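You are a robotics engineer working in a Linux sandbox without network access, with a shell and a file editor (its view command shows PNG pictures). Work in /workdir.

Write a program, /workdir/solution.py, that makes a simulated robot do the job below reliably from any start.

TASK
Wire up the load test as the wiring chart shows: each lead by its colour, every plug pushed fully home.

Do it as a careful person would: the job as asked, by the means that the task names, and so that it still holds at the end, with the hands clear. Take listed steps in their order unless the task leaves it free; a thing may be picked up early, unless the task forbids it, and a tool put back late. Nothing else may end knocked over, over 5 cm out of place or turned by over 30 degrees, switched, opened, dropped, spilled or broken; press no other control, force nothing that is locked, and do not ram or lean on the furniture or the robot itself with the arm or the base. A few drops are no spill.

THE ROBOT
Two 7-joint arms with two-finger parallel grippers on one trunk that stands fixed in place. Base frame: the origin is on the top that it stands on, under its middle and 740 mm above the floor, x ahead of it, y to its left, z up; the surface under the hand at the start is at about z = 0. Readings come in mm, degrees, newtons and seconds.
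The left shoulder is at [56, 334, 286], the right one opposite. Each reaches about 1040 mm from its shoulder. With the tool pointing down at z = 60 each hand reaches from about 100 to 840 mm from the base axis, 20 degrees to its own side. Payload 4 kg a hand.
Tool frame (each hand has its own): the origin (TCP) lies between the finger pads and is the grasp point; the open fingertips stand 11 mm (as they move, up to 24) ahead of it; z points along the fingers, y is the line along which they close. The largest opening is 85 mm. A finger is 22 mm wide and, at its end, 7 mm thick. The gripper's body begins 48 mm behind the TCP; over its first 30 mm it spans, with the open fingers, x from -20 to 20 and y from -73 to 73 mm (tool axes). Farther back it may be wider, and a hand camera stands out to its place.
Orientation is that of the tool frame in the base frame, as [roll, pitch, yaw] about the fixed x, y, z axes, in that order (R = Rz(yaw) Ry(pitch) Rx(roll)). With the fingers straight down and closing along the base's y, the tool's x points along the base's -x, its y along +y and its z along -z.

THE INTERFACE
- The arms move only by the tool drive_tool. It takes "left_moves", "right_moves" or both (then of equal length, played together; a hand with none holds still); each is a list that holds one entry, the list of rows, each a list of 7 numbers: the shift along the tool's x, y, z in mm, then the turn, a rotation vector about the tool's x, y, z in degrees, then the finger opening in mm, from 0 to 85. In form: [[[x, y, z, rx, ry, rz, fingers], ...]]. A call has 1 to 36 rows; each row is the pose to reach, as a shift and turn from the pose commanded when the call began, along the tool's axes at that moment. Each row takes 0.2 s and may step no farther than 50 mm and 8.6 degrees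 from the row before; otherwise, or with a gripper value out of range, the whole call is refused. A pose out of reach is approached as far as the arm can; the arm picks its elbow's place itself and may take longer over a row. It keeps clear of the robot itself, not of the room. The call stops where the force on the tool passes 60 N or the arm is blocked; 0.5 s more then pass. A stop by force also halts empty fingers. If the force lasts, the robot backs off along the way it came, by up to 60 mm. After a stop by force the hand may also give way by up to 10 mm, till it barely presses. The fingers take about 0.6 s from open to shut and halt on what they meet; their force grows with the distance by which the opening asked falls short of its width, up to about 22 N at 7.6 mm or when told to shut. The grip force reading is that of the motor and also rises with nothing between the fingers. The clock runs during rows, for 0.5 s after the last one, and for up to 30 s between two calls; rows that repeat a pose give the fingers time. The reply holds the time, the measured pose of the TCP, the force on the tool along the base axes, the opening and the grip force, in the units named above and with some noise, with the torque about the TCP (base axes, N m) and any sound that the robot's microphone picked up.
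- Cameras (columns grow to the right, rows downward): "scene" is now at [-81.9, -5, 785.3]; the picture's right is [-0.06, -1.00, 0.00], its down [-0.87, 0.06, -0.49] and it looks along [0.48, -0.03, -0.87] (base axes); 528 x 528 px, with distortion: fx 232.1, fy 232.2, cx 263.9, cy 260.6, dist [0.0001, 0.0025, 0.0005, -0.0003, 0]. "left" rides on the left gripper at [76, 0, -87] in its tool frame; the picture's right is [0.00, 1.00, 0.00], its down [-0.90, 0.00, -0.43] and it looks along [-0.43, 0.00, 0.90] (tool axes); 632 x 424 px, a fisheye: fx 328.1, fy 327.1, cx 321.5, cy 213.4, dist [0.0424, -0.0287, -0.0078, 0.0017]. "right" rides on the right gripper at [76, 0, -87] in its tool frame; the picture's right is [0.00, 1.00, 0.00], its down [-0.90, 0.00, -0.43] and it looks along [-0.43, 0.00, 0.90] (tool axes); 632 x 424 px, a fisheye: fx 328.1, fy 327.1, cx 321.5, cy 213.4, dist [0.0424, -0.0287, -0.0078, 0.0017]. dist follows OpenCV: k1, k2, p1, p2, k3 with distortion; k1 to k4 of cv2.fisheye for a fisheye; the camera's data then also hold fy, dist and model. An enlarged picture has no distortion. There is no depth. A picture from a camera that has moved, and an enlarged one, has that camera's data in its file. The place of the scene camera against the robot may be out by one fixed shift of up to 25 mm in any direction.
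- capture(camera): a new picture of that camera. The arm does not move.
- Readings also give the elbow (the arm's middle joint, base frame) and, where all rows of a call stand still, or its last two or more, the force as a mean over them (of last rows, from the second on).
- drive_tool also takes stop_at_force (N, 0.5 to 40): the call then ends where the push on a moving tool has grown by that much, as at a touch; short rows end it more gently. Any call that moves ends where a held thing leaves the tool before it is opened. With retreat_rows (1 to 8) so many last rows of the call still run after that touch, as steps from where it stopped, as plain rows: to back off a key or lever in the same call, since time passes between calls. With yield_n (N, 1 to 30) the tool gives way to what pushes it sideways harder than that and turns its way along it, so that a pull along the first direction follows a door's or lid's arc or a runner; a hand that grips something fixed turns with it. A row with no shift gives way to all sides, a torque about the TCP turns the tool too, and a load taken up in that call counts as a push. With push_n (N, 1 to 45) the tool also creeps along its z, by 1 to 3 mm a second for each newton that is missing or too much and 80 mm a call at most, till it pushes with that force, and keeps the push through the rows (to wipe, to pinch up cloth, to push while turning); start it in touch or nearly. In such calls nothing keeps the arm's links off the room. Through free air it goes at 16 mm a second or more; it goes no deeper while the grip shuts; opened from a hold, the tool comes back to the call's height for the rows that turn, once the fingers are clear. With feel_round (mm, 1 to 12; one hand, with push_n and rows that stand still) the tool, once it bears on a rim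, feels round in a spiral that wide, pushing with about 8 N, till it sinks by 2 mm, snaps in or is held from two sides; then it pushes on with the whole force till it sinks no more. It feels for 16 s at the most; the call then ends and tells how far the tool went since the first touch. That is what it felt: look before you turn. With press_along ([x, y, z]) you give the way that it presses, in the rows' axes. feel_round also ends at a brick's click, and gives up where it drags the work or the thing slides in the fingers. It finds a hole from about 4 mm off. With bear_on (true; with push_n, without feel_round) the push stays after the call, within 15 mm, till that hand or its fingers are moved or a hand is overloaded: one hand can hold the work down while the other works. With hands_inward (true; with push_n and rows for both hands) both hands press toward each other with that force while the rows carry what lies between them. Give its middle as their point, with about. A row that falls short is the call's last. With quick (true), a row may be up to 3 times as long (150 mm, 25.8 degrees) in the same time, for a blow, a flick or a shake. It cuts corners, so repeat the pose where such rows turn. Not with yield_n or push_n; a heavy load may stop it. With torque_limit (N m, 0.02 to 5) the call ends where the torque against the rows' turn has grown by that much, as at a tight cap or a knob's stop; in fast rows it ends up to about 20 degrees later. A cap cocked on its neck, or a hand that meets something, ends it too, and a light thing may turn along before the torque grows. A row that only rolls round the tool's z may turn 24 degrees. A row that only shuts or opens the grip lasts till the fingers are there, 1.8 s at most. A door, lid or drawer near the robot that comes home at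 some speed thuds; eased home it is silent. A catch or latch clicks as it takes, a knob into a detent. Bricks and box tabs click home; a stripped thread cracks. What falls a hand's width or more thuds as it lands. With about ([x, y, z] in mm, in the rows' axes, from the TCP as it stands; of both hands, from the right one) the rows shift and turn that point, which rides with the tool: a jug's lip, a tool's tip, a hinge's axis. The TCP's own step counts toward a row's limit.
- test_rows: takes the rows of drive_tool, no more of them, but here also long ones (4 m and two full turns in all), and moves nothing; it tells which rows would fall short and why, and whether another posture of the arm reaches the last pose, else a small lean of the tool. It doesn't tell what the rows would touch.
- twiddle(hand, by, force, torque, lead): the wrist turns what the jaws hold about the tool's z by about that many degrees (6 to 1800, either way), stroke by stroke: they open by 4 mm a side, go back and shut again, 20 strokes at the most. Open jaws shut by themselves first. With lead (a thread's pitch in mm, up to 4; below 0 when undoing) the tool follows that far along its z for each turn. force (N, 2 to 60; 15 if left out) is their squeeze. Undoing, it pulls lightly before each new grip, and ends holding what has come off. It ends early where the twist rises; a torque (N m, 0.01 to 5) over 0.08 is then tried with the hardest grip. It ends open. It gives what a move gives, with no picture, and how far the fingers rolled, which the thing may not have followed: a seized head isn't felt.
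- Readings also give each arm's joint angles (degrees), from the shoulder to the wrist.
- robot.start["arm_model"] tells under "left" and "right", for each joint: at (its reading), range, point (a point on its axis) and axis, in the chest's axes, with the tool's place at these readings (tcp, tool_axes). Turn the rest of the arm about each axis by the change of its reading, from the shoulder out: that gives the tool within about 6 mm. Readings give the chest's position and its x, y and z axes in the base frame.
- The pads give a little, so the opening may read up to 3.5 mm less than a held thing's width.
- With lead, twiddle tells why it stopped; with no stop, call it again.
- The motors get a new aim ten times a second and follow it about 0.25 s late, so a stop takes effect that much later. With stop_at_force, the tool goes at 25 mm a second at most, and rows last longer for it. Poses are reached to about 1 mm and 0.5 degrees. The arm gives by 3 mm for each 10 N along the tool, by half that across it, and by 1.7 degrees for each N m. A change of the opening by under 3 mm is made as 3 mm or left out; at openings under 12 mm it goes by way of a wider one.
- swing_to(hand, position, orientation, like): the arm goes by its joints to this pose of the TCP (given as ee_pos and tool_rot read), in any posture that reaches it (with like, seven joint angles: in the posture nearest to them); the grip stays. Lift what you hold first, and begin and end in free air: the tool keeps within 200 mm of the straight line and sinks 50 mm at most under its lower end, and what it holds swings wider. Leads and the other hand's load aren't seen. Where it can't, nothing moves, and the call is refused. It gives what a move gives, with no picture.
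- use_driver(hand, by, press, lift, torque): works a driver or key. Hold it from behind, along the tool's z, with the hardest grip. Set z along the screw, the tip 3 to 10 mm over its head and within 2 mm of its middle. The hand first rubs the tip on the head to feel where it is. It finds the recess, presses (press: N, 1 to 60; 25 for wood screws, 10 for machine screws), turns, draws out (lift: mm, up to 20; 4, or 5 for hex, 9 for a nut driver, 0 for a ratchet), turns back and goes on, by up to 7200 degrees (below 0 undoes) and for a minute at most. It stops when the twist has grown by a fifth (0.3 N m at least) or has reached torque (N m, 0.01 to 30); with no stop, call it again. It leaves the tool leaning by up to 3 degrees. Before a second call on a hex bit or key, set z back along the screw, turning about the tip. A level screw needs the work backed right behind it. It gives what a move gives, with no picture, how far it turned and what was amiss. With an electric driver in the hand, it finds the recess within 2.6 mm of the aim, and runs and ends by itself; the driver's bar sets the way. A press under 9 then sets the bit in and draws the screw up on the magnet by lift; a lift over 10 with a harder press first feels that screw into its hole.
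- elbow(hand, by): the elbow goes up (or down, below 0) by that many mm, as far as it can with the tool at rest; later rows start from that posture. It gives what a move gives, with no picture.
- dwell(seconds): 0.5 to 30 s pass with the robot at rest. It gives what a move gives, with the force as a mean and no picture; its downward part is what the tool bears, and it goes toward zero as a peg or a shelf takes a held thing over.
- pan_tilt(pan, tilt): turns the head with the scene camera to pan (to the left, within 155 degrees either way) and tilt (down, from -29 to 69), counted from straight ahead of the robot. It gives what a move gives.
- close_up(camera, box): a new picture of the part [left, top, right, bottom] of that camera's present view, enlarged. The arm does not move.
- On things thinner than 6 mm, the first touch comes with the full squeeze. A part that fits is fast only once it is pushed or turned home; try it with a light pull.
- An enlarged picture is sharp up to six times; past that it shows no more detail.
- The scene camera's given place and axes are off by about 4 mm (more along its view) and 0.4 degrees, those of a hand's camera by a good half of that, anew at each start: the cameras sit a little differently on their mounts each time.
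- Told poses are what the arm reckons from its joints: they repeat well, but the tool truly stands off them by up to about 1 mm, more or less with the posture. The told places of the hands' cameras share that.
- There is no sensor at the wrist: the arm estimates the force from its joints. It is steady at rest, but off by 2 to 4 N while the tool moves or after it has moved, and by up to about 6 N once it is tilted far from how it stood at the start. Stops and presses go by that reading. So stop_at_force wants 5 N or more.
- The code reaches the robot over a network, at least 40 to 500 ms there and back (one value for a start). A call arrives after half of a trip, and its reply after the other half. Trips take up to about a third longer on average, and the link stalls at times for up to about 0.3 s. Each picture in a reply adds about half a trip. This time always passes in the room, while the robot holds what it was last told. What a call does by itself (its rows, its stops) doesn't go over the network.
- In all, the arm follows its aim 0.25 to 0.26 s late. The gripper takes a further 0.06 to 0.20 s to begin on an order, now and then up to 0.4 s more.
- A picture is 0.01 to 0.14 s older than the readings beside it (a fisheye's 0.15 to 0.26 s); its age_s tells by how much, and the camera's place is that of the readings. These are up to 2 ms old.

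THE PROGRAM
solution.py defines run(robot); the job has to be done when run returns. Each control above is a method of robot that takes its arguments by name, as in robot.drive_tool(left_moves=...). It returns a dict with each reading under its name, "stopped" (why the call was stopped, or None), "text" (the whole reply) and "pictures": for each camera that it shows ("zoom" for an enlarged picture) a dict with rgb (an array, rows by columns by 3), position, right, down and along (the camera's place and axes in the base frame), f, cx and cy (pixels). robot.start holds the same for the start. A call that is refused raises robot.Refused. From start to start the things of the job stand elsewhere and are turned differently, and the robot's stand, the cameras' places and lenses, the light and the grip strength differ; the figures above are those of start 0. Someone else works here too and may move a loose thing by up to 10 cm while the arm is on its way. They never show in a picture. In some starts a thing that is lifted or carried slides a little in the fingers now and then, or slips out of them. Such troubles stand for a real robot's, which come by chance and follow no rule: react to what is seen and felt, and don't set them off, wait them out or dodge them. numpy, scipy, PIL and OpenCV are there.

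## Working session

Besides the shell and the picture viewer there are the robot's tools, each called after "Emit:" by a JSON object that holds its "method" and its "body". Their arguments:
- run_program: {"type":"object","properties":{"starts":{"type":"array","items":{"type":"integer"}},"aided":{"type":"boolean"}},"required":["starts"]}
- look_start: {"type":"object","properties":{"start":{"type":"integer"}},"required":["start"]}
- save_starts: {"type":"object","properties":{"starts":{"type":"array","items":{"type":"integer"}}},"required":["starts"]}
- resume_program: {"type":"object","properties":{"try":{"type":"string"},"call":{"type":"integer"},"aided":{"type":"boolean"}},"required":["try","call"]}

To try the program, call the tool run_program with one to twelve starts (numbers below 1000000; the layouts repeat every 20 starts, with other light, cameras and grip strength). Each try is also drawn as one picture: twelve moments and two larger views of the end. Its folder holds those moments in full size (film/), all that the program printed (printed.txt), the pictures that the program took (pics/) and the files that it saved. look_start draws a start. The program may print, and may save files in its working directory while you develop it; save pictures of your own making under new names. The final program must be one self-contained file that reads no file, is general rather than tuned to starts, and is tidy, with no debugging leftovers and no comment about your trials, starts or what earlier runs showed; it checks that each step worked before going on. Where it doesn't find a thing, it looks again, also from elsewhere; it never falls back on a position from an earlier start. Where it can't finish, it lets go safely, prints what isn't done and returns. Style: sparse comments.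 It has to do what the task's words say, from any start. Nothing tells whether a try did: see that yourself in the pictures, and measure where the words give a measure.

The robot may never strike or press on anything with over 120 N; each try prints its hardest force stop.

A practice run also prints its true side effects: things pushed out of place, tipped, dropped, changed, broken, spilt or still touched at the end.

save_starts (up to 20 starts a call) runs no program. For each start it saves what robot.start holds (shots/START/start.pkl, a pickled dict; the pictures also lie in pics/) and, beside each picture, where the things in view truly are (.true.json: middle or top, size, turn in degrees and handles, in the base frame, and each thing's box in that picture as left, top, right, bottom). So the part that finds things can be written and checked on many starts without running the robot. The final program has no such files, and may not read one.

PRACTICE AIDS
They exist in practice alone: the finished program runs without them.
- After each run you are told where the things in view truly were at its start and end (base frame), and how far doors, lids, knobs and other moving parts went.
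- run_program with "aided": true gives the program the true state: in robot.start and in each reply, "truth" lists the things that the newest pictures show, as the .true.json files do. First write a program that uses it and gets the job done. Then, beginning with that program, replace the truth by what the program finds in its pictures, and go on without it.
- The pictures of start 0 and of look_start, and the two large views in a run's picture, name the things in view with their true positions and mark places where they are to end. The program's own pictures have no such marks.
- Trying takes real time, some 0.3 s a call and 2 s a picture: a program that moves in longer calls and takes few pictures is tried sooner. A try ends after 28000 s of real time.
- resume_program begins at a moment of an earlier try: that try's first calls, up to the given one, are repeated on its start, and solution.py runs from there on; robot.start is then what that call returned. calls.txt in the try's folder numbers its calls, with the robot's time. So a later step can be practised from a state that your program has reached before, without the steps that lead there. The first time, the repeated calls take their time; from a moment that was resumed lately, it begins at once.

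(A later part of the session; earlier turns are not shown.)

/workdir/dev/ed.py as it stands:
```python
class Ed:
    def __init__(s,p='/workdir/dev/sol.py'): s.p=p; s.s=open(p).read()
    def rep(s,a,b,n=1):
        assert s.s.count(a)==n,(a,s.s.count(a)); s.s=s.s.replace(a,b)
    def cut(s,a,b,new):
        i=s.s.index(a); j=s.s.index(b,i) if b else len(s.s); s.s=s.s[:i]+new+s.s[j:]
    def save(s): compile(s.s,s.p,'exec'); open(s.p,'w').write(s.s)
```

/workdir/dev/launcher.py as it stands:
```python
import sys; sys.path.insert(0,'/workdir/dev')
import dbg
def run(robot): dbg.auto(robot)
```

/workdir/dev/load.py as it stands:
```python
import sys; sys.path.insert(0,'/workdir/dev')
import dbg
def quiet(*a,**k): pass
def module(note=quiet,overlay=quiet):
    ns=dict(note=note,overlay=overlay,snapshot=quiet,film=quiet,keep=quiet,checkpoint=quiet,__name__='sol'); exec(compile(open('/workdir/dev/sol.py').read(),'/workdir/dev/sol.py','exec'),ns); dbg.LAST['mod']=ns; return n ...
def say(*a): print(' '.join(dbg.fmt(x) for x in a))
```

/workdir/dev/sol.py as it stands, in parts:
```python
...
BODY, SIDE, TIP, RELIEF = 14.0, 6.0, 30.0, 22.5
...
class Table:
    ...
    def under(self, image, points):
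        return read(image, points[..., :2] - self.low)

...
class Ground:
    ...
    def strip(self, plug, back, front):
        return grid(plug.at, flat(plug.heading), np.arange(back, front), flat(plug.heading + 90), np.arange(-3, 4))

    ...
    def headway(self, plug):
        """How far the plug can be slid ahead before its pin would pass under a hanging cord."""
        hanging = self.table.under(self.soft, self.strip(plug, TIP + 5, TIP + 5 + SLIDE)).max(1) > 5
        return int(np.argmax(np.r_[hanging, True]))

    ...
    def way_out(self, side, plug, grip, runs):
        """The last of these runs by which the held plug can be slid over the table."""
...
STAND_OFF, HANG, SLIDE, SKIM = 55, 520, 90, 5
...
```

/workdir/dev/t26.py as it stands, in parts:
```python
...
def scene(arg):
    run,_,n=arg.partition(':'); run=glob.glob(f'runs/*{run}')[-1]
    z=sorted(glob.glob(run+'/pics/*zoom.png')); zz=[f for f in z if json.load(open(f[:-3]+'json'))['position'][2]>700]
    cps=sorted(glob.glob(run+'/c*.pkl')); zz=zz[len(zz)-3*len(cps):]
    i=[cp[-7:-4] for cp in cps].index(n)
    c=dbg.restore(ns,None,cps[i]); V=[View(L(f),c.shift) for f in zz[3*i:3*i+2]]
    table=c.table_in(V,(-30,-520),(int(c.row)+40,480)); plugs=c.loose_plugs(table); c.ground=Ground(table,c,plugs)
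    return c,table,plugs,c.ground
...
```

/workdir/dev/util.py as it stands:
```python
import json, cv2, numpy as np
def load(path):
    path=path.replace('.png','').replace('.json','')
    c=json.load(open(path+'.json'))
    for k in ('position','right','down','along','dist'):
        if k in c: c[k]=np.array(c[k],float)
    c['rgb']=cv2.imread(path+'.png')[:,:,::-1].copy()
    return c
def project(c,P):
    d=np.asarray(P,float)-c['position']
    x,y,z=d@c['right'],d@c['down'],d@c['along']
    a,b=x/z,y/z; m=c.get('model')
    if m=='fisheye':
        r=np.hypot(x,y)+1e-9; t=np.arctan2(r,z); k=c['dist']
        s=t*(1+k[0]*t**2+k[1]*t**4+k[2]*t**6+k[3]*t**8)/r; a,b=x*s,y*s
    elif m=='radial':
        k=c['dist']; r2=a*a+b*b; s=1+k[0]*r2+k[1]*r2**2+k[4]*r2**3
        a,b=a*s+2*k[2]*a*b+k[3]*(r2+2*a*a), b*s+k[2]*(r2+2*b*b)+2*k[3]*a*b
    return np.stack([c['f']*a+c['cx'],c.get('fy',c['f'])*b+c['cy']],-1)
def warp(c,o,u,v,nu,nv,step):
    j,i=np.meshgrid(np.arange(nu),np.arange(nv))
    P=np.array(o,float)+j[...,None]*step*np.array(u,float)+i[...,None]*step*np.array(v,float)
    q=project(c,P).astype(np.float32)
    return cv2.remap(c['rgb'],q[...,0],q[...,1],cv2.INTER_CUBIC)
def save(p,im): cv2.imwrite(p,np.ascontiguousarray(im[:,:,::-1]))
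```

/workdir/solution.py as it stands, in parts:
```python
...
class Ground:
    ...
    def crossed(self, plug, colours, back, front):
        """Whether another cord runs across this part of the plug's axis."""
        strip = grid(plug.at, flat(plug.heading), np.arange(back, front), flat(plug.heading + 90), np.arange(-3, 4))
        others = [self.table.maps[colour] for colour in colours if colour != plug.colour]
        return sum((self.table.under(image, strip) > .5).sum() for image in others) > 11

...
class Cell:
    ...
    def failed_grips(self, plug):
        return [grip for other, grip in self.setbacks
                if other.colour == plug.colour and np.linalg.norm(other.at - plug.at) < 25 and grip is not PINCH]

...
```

View /tmp/c.jpg

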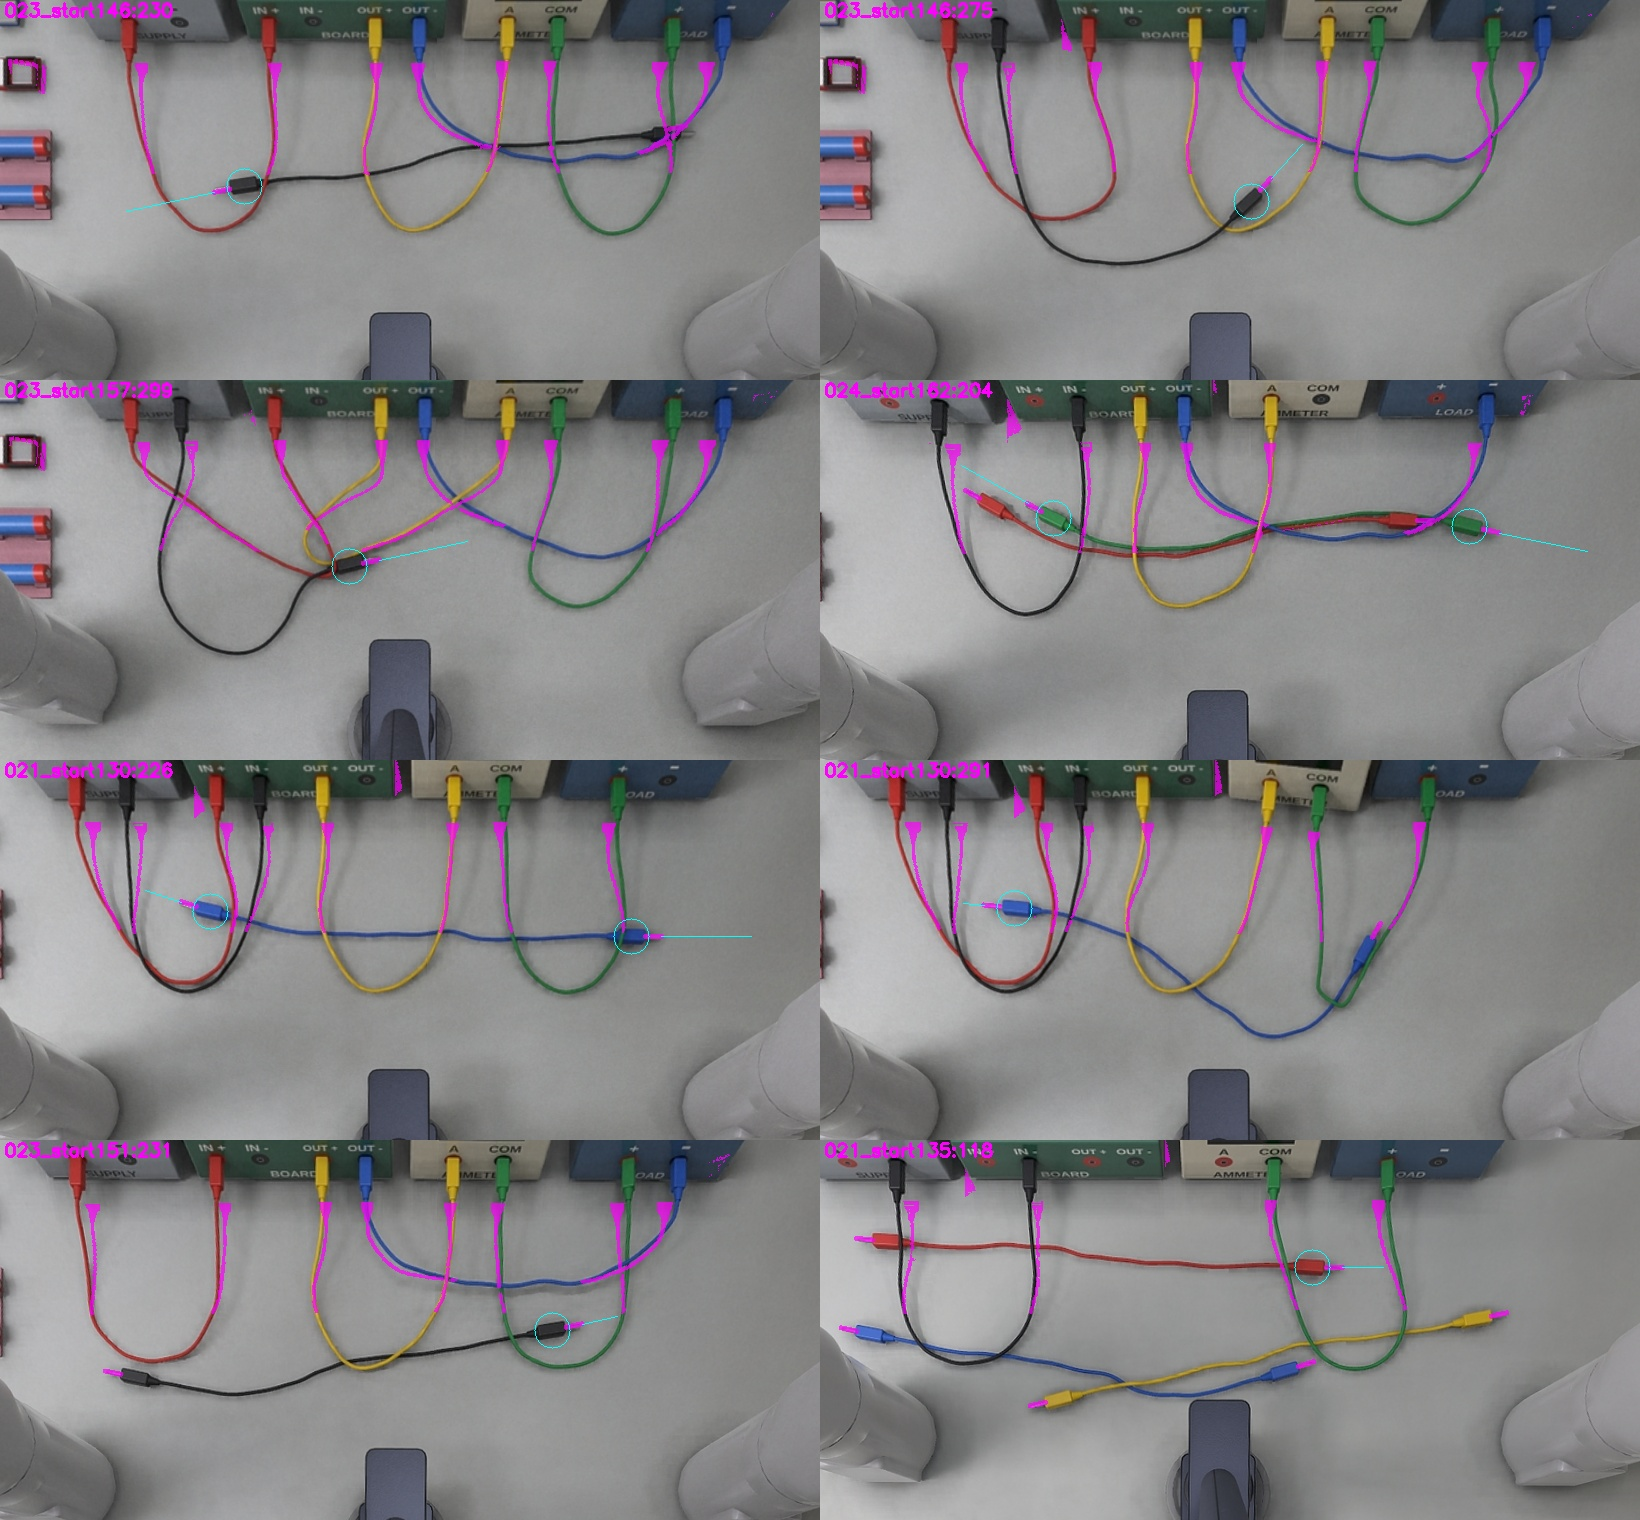

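```bash
cd /workdir; python3 - <<'E'
import sys; sys.path.insert(0,'dev')
from ed import Ed
e=Ed()
e.rep(".max(1) > 5\n",".max(1) > SKIM + SIDE\n")
e.rep('''            ahead = ground.way_out(arm.side, plug, grip, range(10, ground.headway(plug) + 1, 10))
            cost, slides = cost + 1 + (SLIDE - ahead) / 15, [0, ahead]
''','''            room = ground.way_out(arm.side, plug, grip, range(10, SLIDE + 1, 10))
            ahead = min(room, ground.headway(plug))
            cost, slides = cost + 1 + (SLIDE - room) / 15 + (room - ahead) / 50, [0, ahead]
''')
e.save()
E
A="023_start146:230,275 023_start157:299 024_start162:204 021_start130:226,291 023_start151:231"; python3 dev/t11.py $A 2>&1 | grep -v regret | cut -c1-200
# how often does the own-colour check fire on ordinary plugs?
cat > dev/t31.py <<'E'
import sys; sys.path.insert(0,'dev'); 
from t26 import *
n=k=0
for run in sorted(glob.glob('runs/024_*')):
    for cp in sorted(glob.glob(run+'/c*.pkl')):
        c,table,plugs,g=scene(run[5:]+':'+cp[-7:-4])
        for p in plugs:
            n+=1
            v=(table.under(table.maps[p.colour],g.strip(p,BODY+5,TIP+8))>.5).sum()
            if v>5: k+=1; say(run[5:],cp[-7:-4],p,v)
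print(n,k)
E
python3 dev/t31.py
```

```text
start146/c230.pkl
    steps ((haul 7.0) (connect 7.1) (connect 7.8) (connect 7.9))
     haul (right (black [228.0 109.0 6.0] 90.0 0) [228.0 109.0 24.0 270.0 0.00 0.00]) [140.2 80.0 38.0 180.0 0.00 0.00] 8.7
start146/c275.pkl
    steps ((connect -5.3) (connect -5.2))
     right black [206.9 -31.4] -42.0 (0 11 2.5 4.2) 3 slide (0 46) t 2.0
start157/c299.pkl
    steps ((haul -1.7) (connect -0.76))
     haul (right (black [138.0 104.0 6.0] 330.0 0) [138.0 104.0 24.0 -30.0 0.00 0.00]) [97.9 180.0 38.0 0.00 0.00 0.00] 3.0
start162/c204.pkl
    steps ((connect 3.4) (connect 3.5) (connect 4.1) (connect 4.4))
     left green [268.0 166.0] 60.0 (0 11 2.5 4.2) 8 slide (0 77) t 7.1
start130/c226.pkl
    steps ((haul 4.0) (connect 4.9) (connect 5.2) (connect 5.3))
     haul (right (blue [256.6 189.9 6.0] 72.0 0.88) [256.6 189.9 24.0 252.0 0.00 0.00]) [178.3 -80.0 38.0 180.0 0.00 0.00] 6.4
start130/c291.pkl
    steps ((haul 6.5) (connect 6.7) (connect 6.9) (connect 6.9))
     haul (right (blue [259.4 206.0 6.0] 84.0 0.90) [259.4 206.0 24.0 264.0 0.00 0.00]) [258.3 30.0 38.0 180.0 0.00 0.00] 5.1
start151/c231.pkl
    steps ((connect 5.0) (connect 6.2) (connect 6.4) (connect 7.0))
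     left black [218.4 -153.0] -78.0 (20 11 2.5 0.50) 1 slide (0 90 66) t 3.8
024_start161 080 (black [249.4 -118.0 6.0] 282.0 0.82) 11
024_start165 235 (black [138.6 -109.1 6.0] 252.0 0.93) 12
024_start166 129 (black [235.0 112.0 6.0] 66.0 0.93) 9
024_start169 093 (black [151.0 -184.0 6.0] 270.0 0.97) 7
024_start169 118 (black [151.0 -186.0 6.0] 270.0 0.97) 6
024_start169 141 (black [151.0 -185.0 6.0] 270.0 0.97) 6
024_start173 023 (black [219.0 -65.0 6.0] 270.0 0.85) 11
024_start173 034 (black [220.0 -67.0 6.0] 270.0 0.93) 9
024_start173 045 (black [220.0 -66.0 6.0] 270.0 0.96) 10
024_start173 068 (black [220.0 -66.0 6.0] 270.0 0.95) 10
024_start173 090 (black [220.0 -66.0 6.0] 270.0 0.93) 10
024_start178 092 (green [257.8 157.2 6.0] 114.0 0.85) 7
024_start178 116 (green [257.8 157.2 6.0] 114.0 0.84) 8
024_start178 162 (black [202.6 -122.0 6.0] 276.0 0.86) 8
880 14
```

```bash
cd /workdir; python3 - <<'E'
import sys; sys.path.insert(0,'dev')
from ed import Ed
e=Ed()
e.rep('''        spots = [(len(self.failed_grips(plug)) / 2, 0, plug) for plug in plugs]
''','''        spots = [(len(self.failed_grips(plug)) / 2 + 2 * ground.crossed(plug, ground.fixed, -50, BODY), 0, plug)
                 for plug in plugs]
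''')
e.save()
E
A="023_start146:230,275 023_start157:299 021_start130:226,291"; python3 dev/t11.py $A 2>&1 | grep -v regret | cut -c1-200; cp dev/launcher.py solution.py
```

```text
start146/c230.pkl
    steps ((haul 7.0) (connect 7.1) (connect 7.8) (connect 7.9))
     haul (right (black [228.0 109.0 6.0] 90.0 0) [228.0 109.0 24.0 270.0 0.00 0.00]) [140.2 80.0 38.0 180.0 0.00 0.00] 10.9
start146/c275.pkl
    steps ((connect -5.3) (connect -5.2))
     right black [206.9 -31.4] -42.0 (0 11 2.5 4.2) 3 slide (0 46) t 2.3
start157/c299.pkl
    steps ((haul -1.7) (connect -0.76))
     haul (right (black [138.0 104.0 6.0] 330.0 0) [138.0 104.0 24.0 -30.0 0.00 0.00]) [97.9 180.0 38.0 0.00 0.00 0.00] 3.7
start130/c226.pkl
    steps ((connect 4.9) (connect 5.2) (connect 5.3) (haul 6.0))
     right blue [256.6 189.9] 72.0 (-20 11 2.5 0.50) 9 slide (0 38) t 7.8
start130/c291.pkl
    steps ((connect 6.7) (connect 6.9) (connect 6.9) (connect 7.1))
     left blue [218.3 -146.0] -30.0 (20 24 2.5 0.50) 5 slide () t 5.8
```

Emit:
{"method": "run_program", "body": {"starts": [197,203,205,207,209,210,213,214,217,218,219,226], "aided": true}}

```text
start 197: the program ran to its end; ended at 728 s after 328 calls; force stops 0; side effects: none; picture: runs/029_start197/film.png
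truly, at the start (base frame, mm): red test lead middle [253.0, 11.0, 2.0]; red plug middle [251.0, 226.0, 6.0], turned 76.0 degrees; red plug middle [254.0, -204.0, 6.0], turned 49.0 degrees; black test lead middle [166.0, 18.0, 3.0]; black plug middle [154.0, 232.0, 6.0], turned 133.0 degrees; black plug middle [177.0, -197.0, 6.0], turned -72.0 degrees; yellow test lead middle [71.0, 47.0, 2.0]; yellow plug middle [9.0, 253.0, 6.0], turned 157.0 degrees; yellow plug middle [133.0, -159.0, 6.0], turned 134.0 degrees; green test lead middle [269.0, -115.0, 2.0]; green plug middle [278.0, 100.0, 6.0], turned 47.0 degrees; green plug middle [260.0, -330.0, 6.0], turned 88.0 degrees; blue test lead middle [174.0, -93.0, 2.0]; blue plug middle [197.0, 119.0, 6.0], turned 177.0 degrees; blue plug middle [135.0, -303.0, 6.0], turned 21.0 degrees; wiring chart middle [544.0, -12.0, 133.0], turned -91.0 degrees
truly, at the end (base frame, mm): red test lead middle [195.0, 178.0, 25.0]; red plug middle [307.0, 259.0, 36.0], turned -91.0 degrees; red plug middle [308.0, 125.0, 36.0], turned -138.0 degrees; black test lead middle [196.0, 139.0, 17.0]; black plug middle [308.0, 83.0, 36.0], turned 176.0 degrees; black plug middle [307.0, 211.0, 36.0], turned -55.0 degrees; yellow test lead middle [198.0, -21.0, 20.0]; yellow plug middle [308.0, -103.0, 36.0], turned 126.0 degrees; yellow plug middle [308.0, 23.0, 36.0], turned 99.0 degrees; green test lead middle [197.0, -195.0, 13.0]; green plug middle [308.0, -151.0, 36.0], turned 82.0 degrees; green plug middle [308.0, -261.0, 36.0], turned 91.0 degrees; blue test lead middle [222.0, -165.0, 21.0]; blue plug middle [308.0, -309.0, 36.0], turned 72.0 degrees; blue plug middle [308.0, -19.0, 36.0], turned -130.0 degrees
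All ten plugs are home.

start 203: the program ran to its end; ended at 843 s after 305 calls; force stops 0; side effects: none; picture: runs/029_start203/film.png
truly, at the start (base frame, mm): red test lead middle [260.0, 103.0, 2.0]; red plug middle [250.0, 317.0, 6.0], turned 78.0 degrees; red plug middle [270.0, -112.0, 6.0], turned 54.0 degrees; black test lead middle [197.0, 101.0, 2.0]; black plug middle [180.0, 315.0, 6.0], turned 129.0 degrees; black plug middle [213.0, -114.0, 6.0], turned 78.0 degrees; yellow test lead middle [172.0, 7.0, 2.0]; yellow plug middle [157.0, 222.0, 6.0], turned 144.0 degrees; yellow plug middle [188.0, -207.0, 6.0], turned 122.0 degrees; green test lead middle [315.0, 8.0, 2.0]; green plug middle [305.0, 223.0, 6.0], turned 75.0 degrees; green plug middle [326.0, -207.0, 6.0], turned 94.0 degrees; blue test lead middle [290.0, -70.0, 2.0]; blue plug middle [299.0, 144.0, 6.0], turned 93.0 degrees; blue plug middle [300.0, -285.0, 6.0], turned 73.0 degrees; bench ammeter middle [423.0, -77.0, 50.0], turned -90.0 degrees
truly, at the end (base frame, mm): red test lead middle [253.0, 217.0, 17.0]; red plug middle [358.0, 175.0, 36.0], turned -109.0 degrees; red plug middle [357.0, 310.0, 36.0], turned 107.0 degrees; black test lead middle [245.0, 195.0, 16.0]; black plug middle [358.0, 133.0, 36.0], turned -76.0 degrees; black plug middle [357.0, 262.0, 36.0], turned -170.0 degrees; yellow test lead middle [246.0, 17.0, 16.0]; yellow plug middle [358.0, -53.0, 36.0], turned 90.0 degrees; yellow plug middle [358.0, 73.0, 36.0], turned 113.0 degrees; green test lead middle [247.0, -168.0, 16.0]; green plug middle [357.0, -212.0, 36.0], turned -89.0 degrees; green plug middle [358.0, -101.0, 36.0], turned 160.0 degrees; blue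 test lead middle [276.0, -114.0, 13.0]; blue plug middle [358.0, -260.0, 36.0], turned 40.0 degrees; blue plug middle [358.0, 31.0, 36.0], turned -111.0 degrees; bench supply middle [423.0, 285.0, 58.0], turned -90.0 degrees
All ten plugs are home.

start 205: the program ran to its end; ended at 773 s after 304 calls; force stops 0; side effects: none; picture: runs/029_start205/film.png
truly, at the start (base frame, mm): red test lead middle [260.0, 137.0, 2.0]; red plug middle [240.0, 351.0, 6.0], turned 79.0 degrees; red plug middle [280.0, -77.0, 6.0], turned 54.0 degrees; black test lead middle [195.0, 97.0, 3.0]; black plug middle [205.0, 308.0, 6.0], turned 176.0 degrees; black plug middle [171.0, -110.0, 6.0], turned -100.0 degrees; yellow test lead middle [193.0, -89.0, 2.0]; yellow plug middle [168.0, 124.0, 6.0], turned 114.0 degrees; yellow plug middle [215.0, -302.0, 6.0], turned 127.0 degrees; green test lead middle [314.0, 59.0, 2.0]; green plug middle [312.0, 274.0, 6.0], turned 51.0 degrees; green plug middle [318.0, -156.0, 6.0], turned 91.0 degrees; blue test lead middle [207.0, -26.0, 3.0]; blue plug middle [248.0, 185.0, 6.0], turned 167.0 degrees; blue plug middle [168.0, -237.0, 6.0], turned 31.0 degrees; bench ammeter middle [423.0, -77.0, 50.0], turned -90.0 degrees
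truly, at the end (base frame, mm): red test lead middle [249.0, 228.0, 14.0]; red plug middle [358.0, 175.0, 36.0], turned 49.0 degrees; red plug middle [358.0, 309.0, 36.0], turned 112.0 degrees; black test lead middle [245.0, 195.0, 17.0]; black plug middle [358.0, 133.0, 36.0], turned -61.0 degrees; black plug middle [358.0, 261.0, 36.0], turned -104.0 degrees; yellow test lead middle [247.0, 18.0, 13.0]; yellow plug middle [358.0, -53.0, 36.0], turned -49.0 degrees; yellow plug middle [358.0, 73.0, 36.0], turned 130.0 degrees; green test lead middle [246.0, -164.0, 16.0]; green plug middle [358.0, -101.0, 36.0], turned 65.0 degrees; green plug middle [358.0, -211.0, 36.0], turned 91.0 degrees; blue test lead middle [274.0, -113.0, 17.0]; blue plug middle [358.0, -259.0, 36.0], turned 30.0 degrees; blue plug middle [358.0, 31.0, 36.0], turned -81.0 degrees; bench supply middle [424.0, 285.0, 58.0], turned -90.0 degrees
All ten plugs are home.

start 207: the program ran to its end; ended at 771 s after 288 calls; force stops 0; side effects: none; picture: runs/029_start207/film.png
truly, at the start (base frame, mm): red test lead middle [286.0, 23.0, 2.0]; red plug middle [274.0, 237.0, 6.0], turned 79.0 degrees; red plug middle [298.0, -192.0, 6.0], turned 52.0 degrees; black test lead middle [175.0, -21.0, 2.0]; black plug middle [143.0, 191.0, 6.0], turned 114.0 degrees; black plug middle [206.0, -234.0, 6.0], turned 73.0 degrees; yellow test lead middle [237.0, -210.0, 4.0]; yellow plug middle [198.0, -9.0, 6.0], turned -99.0 degrees; yellow plug middle [296.0, -410.0, 6.0], turned 3.0 degrees; green test lead middle [327.0, -118.0, 2.0]; green plug middle [315.0, 96.0, 6.0], turned 53.0 degrees; green plug middle [340.0, -333.0, 6.0], turned 93.0 degrees; blue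 test lead middle [244.0, -140.0, 2.0]; blue plug middle [252.0, 75.0, 6.0], turned 106.0 degrees; blue plug middle [234.0, -355.0, 6.0], turned 60.0 degrees; wiring chart middle [595.0, -26.0, 133.0], turned -90.0 degrees
truly, at the end (base frame, mm): red test lead middle [247.0, 144.0, 14.0]; red plug middle [358.0, 210.0, 36.0], turned 89.0 degrees; red plug middle [357.0, 75.0, 36.0], turned -138.0 degrees; black test lead middle [247.0, 105.0, 16.0]; black plug middle [357.0, 162.0, 36.0], turned 87.0 degrees; black plug middle [358.0, 33.0, 36.0], turned -90.0 degrees; yellow test lead middle [245.0, -81.0, 19.0]; yellow plug middle [358.0, -153.0, 36.0], turned 90.0 degrees; yellow plug middle [358.0, -27.0, 36.0], turned 105.0 degrees; green test lead middle [249.0, -239.0, 14.0]; green plug middle [357.0, -311.0, 36.0], turned -98.0 degrees; green plug middle [358.0, -201.0, 36.0], turned 90.0 degrees; blue test lead middle [276.0, -214.0, 14.0]; blue plug middle [358.0, -69.0, 36.0], turned -64.0 degrees; blue plug middle [358.0, -359.0, 36.0], turned -90.0 degrees; dummy load middle [424.0, -335.0, 55.0], turned -90.0 degrees
All ten plugs are home.

start 209: the program ran to its end; ended at 927 s after 373 calls; force stops 0; side effects: none; picture: runs/029_start209/film.png
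truly, at the start (base frame, mm): red test lead middle [251.0, 77.0, 2.0]; red plug middle [256.0, 292.0, 6.0], turned 74.0 degrees; red plug middle [245.0, -138.0, 6.0], turned 48.0 degrees; black test lead middle [147.0, 28.0, 2.0]; black plug middle [143.0, 242.0, 6.0], turned -159.0 degrees; black plug middle [152.0, -187.0, 6.0], turned 44.0 degrees; yellow test lead middle [136.0, 50.0, 3.0]; yellow plug middle [184.0, 257.0, 6.0], turned 154.0 degrees; yellow plug middle [107.0, -157.0, 6.0], turned -146.0 degrees; green test lead middle [271.0, -68.0, 2.0]; green plug middle [273.0, 147.0, 6.0], turned 49.0 degrees; green plug middle [269.0, -283.0, 6.0], turned 90.0 degrees; blue test lead middle [189.0, -79.0, 2.0]; blue plug middle [191.0, 136.0, 6.0], turned 161.0 degrees; blue plug middle [186.0, -294.0, 6.0], turned 33.0 degrees; dummy load middle [354.0, -288.0, 55.0], turned -87.0 degrees
truly, at the end (base frame, mm): red test lead middle [196.0, 185.0, 16.0]; red plug middle [308.0, 259.0, 36.0], turned -80.0 degrees; red plug middle [308.0, 125.0, 36.0], turned -90.0 degrees; black test lead middle [198.0, 144.0, 16.0]; black plug middle [308.0, 211.0, 36.0], turned 6.0 degrees; black plug middle [308.0, 83.0, 36.0], turned -98.0 degrees; yellow test lead middle [196.0, -36.0, 18.0]; yellow plug middle [308.0, 23.0, 36.0], turned -90.0 degrees; yellow plug middle [308.0, -103.0, 36.0], turned 91.0 degrees; green test lead middle [195.0, -211.0, 14.0]; green plug middle [308.0, -151.0, 36.0], turned 44.0 degrees; green plug middle [306.0, -264.0, 36.0], turned 92.0 degrees; blue test lead middle [227.0, -168.0, 13.0]; blue plug middle [307.0, -312.0, 36.0], turned 70.0 degrees; blue plug middle [308.0, -19.0, 36.0], turned 100.0 degrees
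All ten plugs are home.

start 210: the program ran to its end; ended at 696 s after 279 calls; force stops 0; side effects: none; picture: runs/029_start210/film.png
truly, at the start (base frame, mm): red test lead middle [287.0, 81.0, 2.0]; red plug middle [303.0, 295.0, 6.0], turned 71.0 degrees; red plug middle [272.0, -133.0, 6.0], turned 45.0 degrees; black test lead middle [214.0, 83.0, 2.0]; black plug middle [261.0, 293.0, 6.0], turned 104.0 degrees; black plug middle [167.0, -127.0, 6.0], turned 65.0 degrees; yellow test lead middle [156.0, -19.0, 2.0]; yellow plug middle [173.0, 195.0, 6.0], turned 136.0 degrees; yellow plug middle [139.0, -233.0, 6.0], turned 114.0 degrees; green test lead middle [324.0, -45.0, 2.0]; green plug middle [318.0, 169.0, 6.0], turned 52.0 degrees; green plug middle [332.0, -260.0, 6.0], turned 92.0 degrees; blue test lead middle [235.0, -19.0, 2.0]; blue plug middle [256.0, 194.0, 6.0], turned 78.0 degrees; blue plug middle [230.0, -234.0, 6.0], turned 68.0 degrees; bench supply middle [423.0, 285.0, 58.0], turned -90.0 degrees
truly, at the end (base frame, mm): red test lead middle [247.0, 231.0, 15.0]; red plug middle [358.0, 310.0, 36.0], turned -11.0 degrees; red plug middle [358.0, 175.0, 36.0], turned 99.0 degrees; black test lead middle [244.0, 193.0, 17.0]; black plug middle [358.0, 133.0, 36.0], turned 90.0 degrees; black plug middle [357.0, 262.0, 36.0], turned 138.0 degrees; yellow test lead middle [248.0, 21.0, 15.0]; yellow plug middle [358.0, -53.0, 36.0], turned 26.0 degrees; yellow plug middle [358.0, 73.0, 36.0], turned -119.0 degrees; green test lead middle [268.0, -196.0, 18.0]; green plug middle [358.0, -101.0, 36.0], turned -73.0 degrees; green plug middle [358.0, -211.0, 36.0], turned 134.0 degrees; blue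 test lead middle [274.0, -110.0, 15.0]; blue plug middle [358.0, -259.0, 36.0], turned 90.0 degrees; blue plug middle [358.0, 31.0, 36.0], turned 103.0 degrees; bench supply middle [423.0, 285.0, 58.0], turned -90.0 degrees
All ten plugs are home.

start 213: the program ran to its end; ended at 734 s after 279 calls; force stops 0; side effects: none; picture: runs/029_start213/film.png
truly, at the start (base frame, mm): red test lead middle [272.0, 154.0, 2.0]; red plug middle [265.0, 369.0, 6.0], turned 77.0 degrees; red plug middle [279.0, -61.0, 6.0], turned 51.0 degrees; black test lead middle [222.0, 147.0, 2.0]; black plug middle [222.0, 362.0, 6.0], turned 125.0 degrees; black plug middle [221.0, -68.0, 6.0], turned 74.0 degrees; yellow test lead middle [147.0, 78.0, 2.0]; yellow plug middle [182.0, 290.0, 6.0], turned 130.0 degrees; yellow plug middle [113.0, -134.0, 6.0], turned 108.0 degrees; green test lead middle [313.0, 69.0, 2.0]; green plug middle [315.0, 283.0, 6.0], turned 49.0 degrees; green plug middle [311.0, -147.0, 6.0], turned 89.0 degrees; blue test lead middle [257.0, 43.0, 2.0]; blue plug middle [258.0, 259.0, 6.0], turned 113.0 degrees; blue plug middle [255.0, -171.0, 6.0], turned 53.0 degrees; bench supply middle [408.0, 335.0, 58.0], turned -89.0 degrees
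truly, at the end (base frame, mm): red test lead middle [247.0, 288.0, 15.0]; red plug middle [358.0, 225.0, 36.0], turned 16.0 degrees; red plug middle [358.0, 360.0, 36.0], turned -90.0 degrees; black test lead middle [245.0, 246.0, 17.0]; black plug middle [358.0, 183.0, 36.0], turned 57.0 degrees; black plug middle [358.0, 312.0, 36.0], turned -67.0 degrees; yellow test lead middle [246.0, 57.0, 15.0]; yellow plug middle [358.0, 123.0, 36.0], turned 83.0 degrees; yellow plug middle [358.0, -3.0, 36.0], turned -99.0 degrees; green test lead middle [247.0, -100.0, 16.0]; green plug middle [358.0, -167.0, 36.0], turned 37.0 degrees; green plug middle [358.0, -51.0, 36.0], turned -92.0 degrees; blue test lead middle [277.0, -67.0, 15.0]; blue plug middle [358.0, -215.0, 36.0], turned -70.0 degrees; blue plug middle [358.0, 81.0, 36.0], turned 104.0 degrees; bench supply middle [424.0, 336.0, 58.0], turned -90.0 degrees
All ten plugs are home.

start 214: the program ran to its end; ended at 657 s after 271 calls; force stops 0; side effects: none; picture: runs/029_start214/film.png
truly, at the start (base frame, mm): red test lead middle [292.0, -21.0, 3.0]; red plug middle [316.0, 192.0, 6.0], turned 127.0 degrees; red plug middle [255.0, -233.0, 6.0], turned -103.0 degrees; black test lead middle [178.0, -3.0, 2.0]; black plug middle [183.0, 212.0, 6.0], turned 149.0 degrees; black plug middle [173.0, -217.0, 6.0], turned 57.0 degrees; yellow test lead middle [181.0, -127.0, 3.0]; yellow plug middle [161.0, 86.0, 6.0], turned 147.0 degrees; yellow plug middle [200.0, -341.0, 6.0], turned -5.0 degrees; green test lead middle [336.0, -135.0, 2.0]; green plug middle [339.0, 80.0, 6.0], turned 49.0 degrees; green plug middle [334.0, -350.0, 6.0], turned 89.0 degrees; blue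 test lead middle [274.0, -196.0, 2.0]; blue plug middle [256.0, 16.0, 6.0], turned -129.0 degrees; blue plug middle [296.0, -409.0, 6.0], turned -132.0 degrees; dummy load middle [423.0, -335.0, 55.0], turned -90.0 degrees
truly, at the end (base frame, mm): red test lead middle [247.0, 129.0, 16.0]; red plug middle [358.0, 73.0, 36.0], turned 3.0 degrees; red plug middle [357.0, 209.0, 36.0], turned 90.0 degrees; black test lead middle [245.0, 91.0, 16.0]; black plug middle [358.0, 31.0, 36.0], turned -99.0 degrees; black plug middle [357.0, 161.0, 36.0], turned 168.0 degrees; yellow test lead middle [246.0, -89.0, 16.0]; yellow plug middle [358.0, -29.0, 36.0], turned -24.0 degrees; yellow plug middle [358.0, -153.0, 36.0], turned -150.0 degrees; green test lead middle [249.0, -241.0, 13.0]; green plug middle [357.0, -312.0, 36.0], turned 58.0 degrees; green plug middle [358.0, -201.0, 36.0], turned -114.0 degrees; blue test lead middle [273.0, -214.0, 19.0]; blue plug middle [358.0, -71.0, 36.0], turned 73.0 degrees; blue plug middle [358.0, -360.0, 36.0], turned -90.0 degrees; dummy load middle [424.0, -335.0, 55.0], turned -90.0 degrees
All ten plugs are home.

start 217: the program ran to its end; ended at 788 s after 330 calls; force stops 0; side effects: none; picture: runs/029_start217/film.png
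truly, at the start (base frame, mm): red test lead middle [253.0, 11.0, 2.0]; red plug middle [251.0, 226.0, 6.0], turned 76.0 degrees; red plug middle [254.0, -204.0, 6.0], turned 49.0 degrees; black test lead middle [166.0, 18.0, 3.0]; black plug middle [154.0, 232.0, 6.0], turned 133.0 degrees; black plug middle [177.0, -197.0, 6.0], turned -72.0 degrees; yellow test lead middle [71.0, 47.0, 2.0]; yellow plug middle [9.0, 253.0, 6.0], turned 157.0 degrees; yellow plug middle [133.0, -159.0, 6.0], turned 134.0 degrees; green test lead middle [269.0, -115.0, 2.0]; green plug middle [278.0, 100.0, 6.0], turned 47.0 degrees; green plug middle [260.0, -330.0, 6.0], turned 88.0 degrees; blue test lead middle [174.0, -93.0, 2.0]; blue plug middle [197.0, 119.0, 6.0], turned 177.0 degrees; blue plug middle [135.0, -303.0, 6.0], turned 21.0 degrees; dummy load middle [373.0, -285.0, 55.0], turned -90.0 degrees
truly, at the end (base frame, mm): red test lead middle [204.0, 166.0, 17.0]; red plug middle [308.0, 260.0, 36.0], turned 18.0 degrees; red plug middle [308.0, 125.0, 36.0], turned -123.0 degrees; black test lead middle [201.0, 172.0, 21.0]; black plug middle [307.0, 212.0, 36.0], turned 68.0 degrees; black plug middle [308.0, 83.0, 36.0], turned 90.0 degrees; yellow test lead middle [196.0, -30.0, 18.0]; yellow plug middle [308.0, -103.0, 36.0], turned 90.0 degrees; yellow plug middle [308.0, 23.0, 36.0], turned 142.0 degrees; green test lead middle [197.0, -198.0, 14.0]; green plug middle [308.0, -151.0, 36.0], turned 75.0 degrees; green plug middle [308.0, -261.0, 36.0], turned 91.0 degrees; blue test lead middle [222.0, -164.0, 24.0]; blue plug middle [308.0, -19.0, 36.0], turned 54.0 degrees; blue plug middle [308.0, -309.0, 36.0], turned -87.0 degrees
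All ten plugs are home.

start 218: the program ran to its end; ended at 872 s after 335 calls; force stops 0; side effects: none; picture: runs/029_start218/film.png
truly, at the start (base frame, mm): red test lead middle [330.0, 64.0, 2.0]; red plug middle [331.0, 272.0, 6.0], turned 154.0 degrees; red plug middle [292.0, -145.0, 6.0], turned 70.0 degrees; black test lead middle [180.0, 88.0, 2.0]; black plug middle [158.0, 302.0, 6.0], turned 107.0 degrees; black plug middle [206.0, -125.0, 6.0], turned 89.0 degrees; yellow test lead middle [135.0, 28.0, 2.0]; yellow plug middle [106.0, 241.0, 6.0], turned 147.0 degrees; yellow plug middle [164.0, -185.0, 6.0], turned 125.0 degrees; green test lead middle [338.0, -31.0, 3.0]; green plug middle [298.0, 175.0, 6.0], turned -44.0 degrees; green plug middle [335.0, -244.0, 6.0], turned 116.0 degrees; blue test lead middle [202.0, 14.0, 2.0]; blue plug middle [173.0, 227.0, 6.0], turned 148.0 degrees; blue plug middle [231.0, -199.0, 6.0], turned 39.0 degrees; bench ammeter middle [423.0, -77.0, 50.0], turned -90.0 degrees
truly, at the end (base frame, mm): red test lead middle [248.0, 233.0, 15.0]; red plug middle [358.0, 175.0, 36.0], turned 90.0 degrees; red plug middle [357.0, 310.0, 36.0], turned -117.0 degrees; black test lead middle [244.0, 195.0, 18.0]; black plug middle [358.0, 133.0, 36.0], turned 90.0 degrees; black plug middle [357.0, 262.0, 36.0], turned -101.0 degrees; yellow test lead middle [249.0, -5.0, 15.0]; yellow plug middle [358.0, -53.0, 36.0], turned 90.0 degrees; yellow plug middle [358.0, 73.0, 36.0], turned 114.0 degrees; green test lead middle [247.0, -162.0, 15.0]; green plug middle [358.0, -101.0, 36.0], turned -90.0 degrees; green plug middle [358.0, -211.0, 36.0], turned 131.0 degrees; blue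 test lead middle [274.0, -117.0, 20.0]; blue plug middle [358.0, 31.0, 36.0], turned -60.0 degrees; blue plug middle [358.0, -259.0, 36.0], turned 90.0 degrees; bench supply middle [423.0, 285.0, 58.0], turned -90.0 degrees
All ten plugs are home.

start 219: the program ran to its end; ended at 742 s after 296 calls; force stops 0; side effects: none; picture: runs/029_start219/film.png
truly, at the start (base frame, mm): red test lead middle [285.0, 2.0, 2.0]; red plug middle [277.0, 217.0, 6.0], turned 77.0 degrees; red plug middle [293.0, -213.0, 6.0], turned 51.0 degrees; black test lead middle [337.0, -31.0, 2.0]; black plug middle [334.0, 184.0, 6.0], turned 131.0 degrees; black plug middle [339.0, -246.0, 6.0], turned 48.0 degrees; yellow test lead middle [156.0, -160.0, 2.0]; yellow plug middle [180.0, 54.0, 6.0], turned 132.0 degrees; yellow plug middle [133.0, -374.0, 6.0], turned 109.0 degrees; green test lead middle [327.0, -123.0, 2.0]; green plug middle [322.0, 92.0, 6.0], turned 25.0 degrees; green plug middle [334.0, -338.0, 6.0], turned 116.0 degrees; blue test lead middle [218.0, -70.0, 2.0]; blue plug middle [189.0, 143.0, 6.0], turned 121.0 degrees; blue plug middle [245.0, -283.0, 6.0], turned 62.0 degrees; dummy load middle [423.0, -335.0, 55.0], turned -90.0 degrees
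truly, at the end (base frame, mm): red test lead middle [246.0, 148.0, 18.0]; red plug middle [357.0, 209.0, 36.0], turned -78.0 degrees; red plug middle [358.0, 75.0, 36.0], turned 158.0 degrees; black test lead middle [247.0, 102.0, 15.0]; black plug middle [357.0, 161.0, 36.0], turned 88.0 degrees; black plug middle [358.0, 33.0, 36.0], turned -101.0 degrees; yellow test lead middle [246.0, -90.0, 16.0]; yellow plug middle [357.0, -154.0, 36.0], turned 7.0 degrees; yellow plug middle [358.0, -27.0, 36.0], turned 96.0 degrees; green test lead middle [245.0, -257.0, 16.0]; green plug middle [358.0, -311.0, 36.0], turned -83.0 degrees; green plug middle [358.0, -202.0, 36.0], turned -154.0 degrees; blue test lead middle [273.0, -213.0, 15.0]; blue plug middle [358.0, -359.0, 36.0], turned 90.0 degrees; blue plug middle [358.0, -69.0, 36.0], turned 110.0 degrees; dummy load middle [424.0, -335.0, 55.0], turned -90.0 degrees
All ten plugs are home.

start 226: the program ran to its end; ended at 769 s after 273 calls; force stops 0; side effects: none; picture: runs/029_start226/film.png
truly, at the start (base frame, mm): red test lead middle [291.0, 73.0, 2.0]; red plug middle [287.0, 288.0, 6.0], turned 88.0 degrees; red plug middle [297.0, -142.0, 6.0], turned 80.0 degrees; black test lead middle [254.0, -54.0, 2.0]; black plug middle [222.0, 158.0, 6.0], turned 119.0 degrees; black plug middle [285.0, -267.0, 6.0], turned 88.0 degrees; yellow test lead middle [156.0, 42.0, 2.0]; yellow plug middle [195.0, 254.0, 6.0], turned 129.0 degrees; yellow plug middle [118.0, -169.0, 6.0], turned 107.0 degrees; green test lead middle [326.0, -50.0, 2.0]; green plug middle [331.0, 164.0, 6.0], turned 49.0 degrees; green plug middle [322.0, -265.0, 6.0], turned 89.0 degrees;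 blue test lead middle [281.0, -144.0, 2.0]; blue plug middle [242.0, 68.0, 6.0], turned 111.0 degrees; blue plug middle [326.0, -354.0, 6.0], turned 94.0 degrees; bench ammeter middle [423.0, -127.0, 50.0], turned -90.0 degrees
truly, at the end (base frame, mm): red test lead middle [246.0, 184.0, 17.0]; red plug middle [358.0, 259.0, 36.0], turned 54.0 degrees; red plug middle [358.0, 125.0, 36.0], turned -90.0 degrees; black test lead middle [247.0, 149.0, 16.0]; black plug middle [358.0, 211.0, 36.0], turned 89.0 degrees; black plug middle [358.0, 83.0, 36.0], turned 123.0 degrees; yellow test lead middle [247.0, -44.0, 15.0]; yellow plug middle [358.0, 23.0, 36.0], turned -31.0 degrees; yellow plug middle [358.0, -103.0, 36.0], turned 90.0 degrees; green test lead middle [246.0, -207.0, 15.0]; green plug middle [358.0, -262.0, 36.0], turned 89.0 degrees; green plug middle [358.0, -151.0, 36.0], turned -147.0 degrees; blue test lead middle [275.0, -163.0, 14.0]; blue plug middle [357.0, -19.0, 36.0], turned 76.0 degrees; blue plug middle [358.0, -310.0, 36.0], turned -95.0 degrees; dummy load middle [424.0, -286.0, 55.0], turned -90.0 degrees
All ten plugs are home.
```

```bash
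cd /workdir; python3 dev/brief.py runs/029_* | sed -E 's/ (sup|boa|amm|loa)\([^)]*\)//g' | grep -v "t[0-9] 24+$" | cut -c1-190; ls runs/029_start209/pics | tail -5; ls runs/029_start209 | tail -30 | tr '\n' ' '
```

```text
== 029_start197
026 r red(252,221,90) [-30 11 2.5 0.5]>0H ly3 t16 f8 24:4 28+
151 l gre(180,-80,42) [0 17 2.5 4.2]>7 hidden ly9 ly6 ly6 FAILED
174 l gre(188,-76,30) [-20 11 2.5 4.2]>7 c3.1 h(-3,-0,-20)/1.1 FAILED
215 l blu(199,116,90) [0 11 2.5 0.5]>9H slide0/-24 t15 f6 24:1 28+
242 l blu(170,-104,24) [10 17 2.5 0.5]>5 ly5 h(-2,-1,-12)/1.1 t4 24:1 28+
266 r bla(156,229,90) [-20 17 2.5 4.2]>3H slide0/-24 ly4 hooked170 FAILED
real 1208.3
== 029_start203
049 r red(170,92,-60) [0 11 2.5 0.5]>2 ly8 t12 18:11 f3 24:-1 28+
080 SWEEP left green [331 -158 26 0 30 0] 246
136 l blu(291,-276,-60) [10 11 2.5 0.5]>5H t3 24:-4 28+
229 l gre(263,-209,-78) [20 11 2.5 0.5]>8H slide90 hidden FAILED
238 SWEEP right green [311 160 26 0 30 0] 226
249 l gre(263,-211,-78) [20 17 6 0.5]>8H slide90 c4.4 hidden FAILED
real 1180.1
== 029_start205
049 HAUL right red [132 135 24 -60 0 0] [226 90 38 0 0 0] g2.3
106 r yel(154,-106,-60) [-10 11 2.5 4.2]>6 slide0/-24 blocked4 FAILED
117 HAUL left yellow [133 -67 24 110 0 0] [199 -30 38 180 0 0] g2.9
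150 r bla(180,-110,-84) [0 11 2.5 4.2]>1H ly12 g12.4 t15 f7 24:4 28+
203 SWEEP left green [321 -110 26 0 30 0] 236
real 1240.4
== 029_start207
189 r red(201,-49,-54) [0 11 2.5 4.2]>2 t4 24:2 28:-9 FAILED inspect
217 AGAIN 2 32+
229 SEAT board [367 365 363 362] -2
264 r bla(170,-59,-66) [0 11 2.5 4.2]>3 slide0/-24 h(-0,-0,-10)/0.96 t7 24:-0 28+
real 1171.3
== 029_start209

026 SEAT load [297 299] 2
037 SWEEP right green [278 98 26 0 30 0] 193
072 r red(166,68,-24) [20 11 2.5 0.5]>2 slide0/-24 ly4 t4 24:2 28+
097 r bla(152,-180,-90) [0 17 2.5 0.5]>3H t3 24:0 28+
123 r bla(164,157,18) [-10 11 2.5 4.2]>1 slide90 ly4 t6 24:6 28+
171 l blu(142,-169,-36) [0 11 2.5 0.5]>9 h(1,0,10)/0.81 t4 24:3 28+
195 SWEEP left green [272 -202 26 0 30 0] 187
230 l yel(148,106,42) [30 11 2.5 4.2]>4 slide0/-8 t11 18:11 f2 24:-2 28+
257 l gre(222,147,78) [0 11 2.5 0.5]>8H slide28 c4.6 hidden FAILED
266 l gre(214,-270,-66) [10 11 6 0.5]>8H c4.6 ly4/0.31/0.46 FAILED
279 l gre(215,-276,-66) [10 24 6 0.5]>8H c3.7 hidden FAILED
288 l gre(221,142,84) [0 17 2.5 0.5]>8H slide33 c5.0 hidden FAILED
322 l gre(152,-69,42) [0 11 2.5 4.2]>7 slide90 c7.8 hidden FAILED
331 l gre(152,-69,42) [20 24 2.5 0.5]>7 slide90 c9.7 hidden FAILED
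340 HAUL left green [115 -101 24 50 0 0] [109 -150 38 0 0 0] g2.9
real 1374.9
== 029_start210

026 SWEEP right green [324 123 26 0 30 0] 239
107 l blu(149,-130,-48) [30 17 6 0.5]>9 ly8 ly4 h(-2,-1,-15)/1.1 t0 24:-1 28+
254 r yel(159,-98,-48) [-20 11 2.5 0.5]>6 t8 24:5 28+
real 1124.8
== 029_start213

026 SEAT supply [351 352] 1
037 SEAT load [349 350] 1
183 l gre(311,-143,-90) [40 11 2.5 0.5]>7H ly4 t16 f7 24+
230 r yel(112,-129,-96) [0 11 2.5 0.5]>6H t15 f7 24:3 28+
real 1066.3
== 029_start214

026 SWEEP right green [345 32 26 0 30 0] 260
060 l gre(159,-93,54) [-10 17 2.5 0.5]>7 slide0/-24 ly4 h(-1,-1,-8)/0.99 t9 24:7 28+
129 r red(306,176,72) [-20 11 2.5 0.5]>2H ring [0.00 0.50 -3.0] 1.1 t14 f9 24+
224 r bla(186,210,84) [-20 11 2.5 0.5]>3H t13 f8 24+
real 1077.6
== 029_start217
143 l gre(173,-70,36) [0 11 2.5 4.2]>7 ly8 ly7 ly5 h(-3,-0,-20)/1.1 FAILED
262 r bla(141,-8,-66) [-40 17 2.5 0.5]>3 c3.2 ly11 ly13 ly12 FAILED
288 r bla(129,-48,-84) [-40 24 6 0.5]>3 c3.2 hidden FAILED
297 HAUL right black [120 79 24 -90 0 0] [217 260 38 -90 0 0] g2.7
real 1304.7
== 029_start218

026 SWEEP right green [323 131 26 0 30 0] 238
060 r red(174,96,-48) [0 11 2.5 4.2]>2 slide0/-24 ly4 h(-1,-0,-10)/1.0 t12 18:11 f0 24+
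084 SWEEP left green [332 -175 26 0 30 0] 247
164 r bla(169,82,-42) [0 11 2.5 0.5]>3 ly4 t1 24:-2 28+
213 l gre(191,38,72) [0 11 2.5 4.2]>7 slide90/66 hidden FAILED
222 l gre(191,38,72) [-20 17 2.5 4.2]>7 slide90/66 c4.5 hidden FAILED
231 l gre(191,38,72) [20 24 2.5 4.2]>7 slide90/66 c6.3 hidden ly5/0.35/0.78 FAILED
269 l blu(169,-72,48) [10 24 2.5 0.5]>5 ly5 t3 24+ search
302 HAUL left green [170 -35 24 70 0 0] [137 -130 38 0 0 0] g1.5
real 1302.2
== 029_start219

026 SWEEP right green [326 45 26 0 30 0] 241
037 SWEEP right black [339 137 26 0 30 0] 254
072 l blu(147,-137,-24) [10 11 2.5 0.5]>9 ly3 h(-1,-1,-10)/1.0 t4 24:-3 28:-15 FAILED inspect
100 AGAIN 9 32+
181 l yel(172,54,48) [10 11 2.5 0.5]>4 t14 f5 24+
real 1118.6
== 029_start226

026 SWEEP right green [337 115 26 0 30 0] 252
062 l blu(167,-96,42) [0 11 2.5 0.5]>5 t15 f6 24+
085 l gre(260,161,84) [0 11 2.5 4.2]>8H t15 f7 24:-1 28+
225 r yel(122,-154,-102) [0 17 2.5 0.5]>6H t16 f7 24+
real 1113.6
414_zoom.png
415_zoom.json
415_zoom.png
416_zoom.json
416_zoom.png
o310.jpg o325.jpg o334.jpg o354.jpg o358.jpg o361.jpg pics printed.txt sol_used.py solution.py t037.jpg t048.jpg t072.jpg t097.jpg t123.jpg t147.jpg t171.jpg t195.jpg t206.jpg t230.jpg t257.jpg t266.jpg t279.jpg t288.jpg t297.jpg t322.jpg t331.jpg t340.jpg t351.jpg t373.jpg 
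```

```bash
cd /workdir; cat > solution.py <<'E'
def run(robot):
    r=robot.capture(camera="scene")
    T=r["truth"]; T=T["things"] if isinstance(T,dict) else T
    for t in T:
        if any(k in t["name"] for k in ("load","plug","ammeter","supply","board")): print({k:v for k,v in t.items() if k in("name","centre","turn","yaw","tilt","middle")})
E
```

```text
(no output)
```

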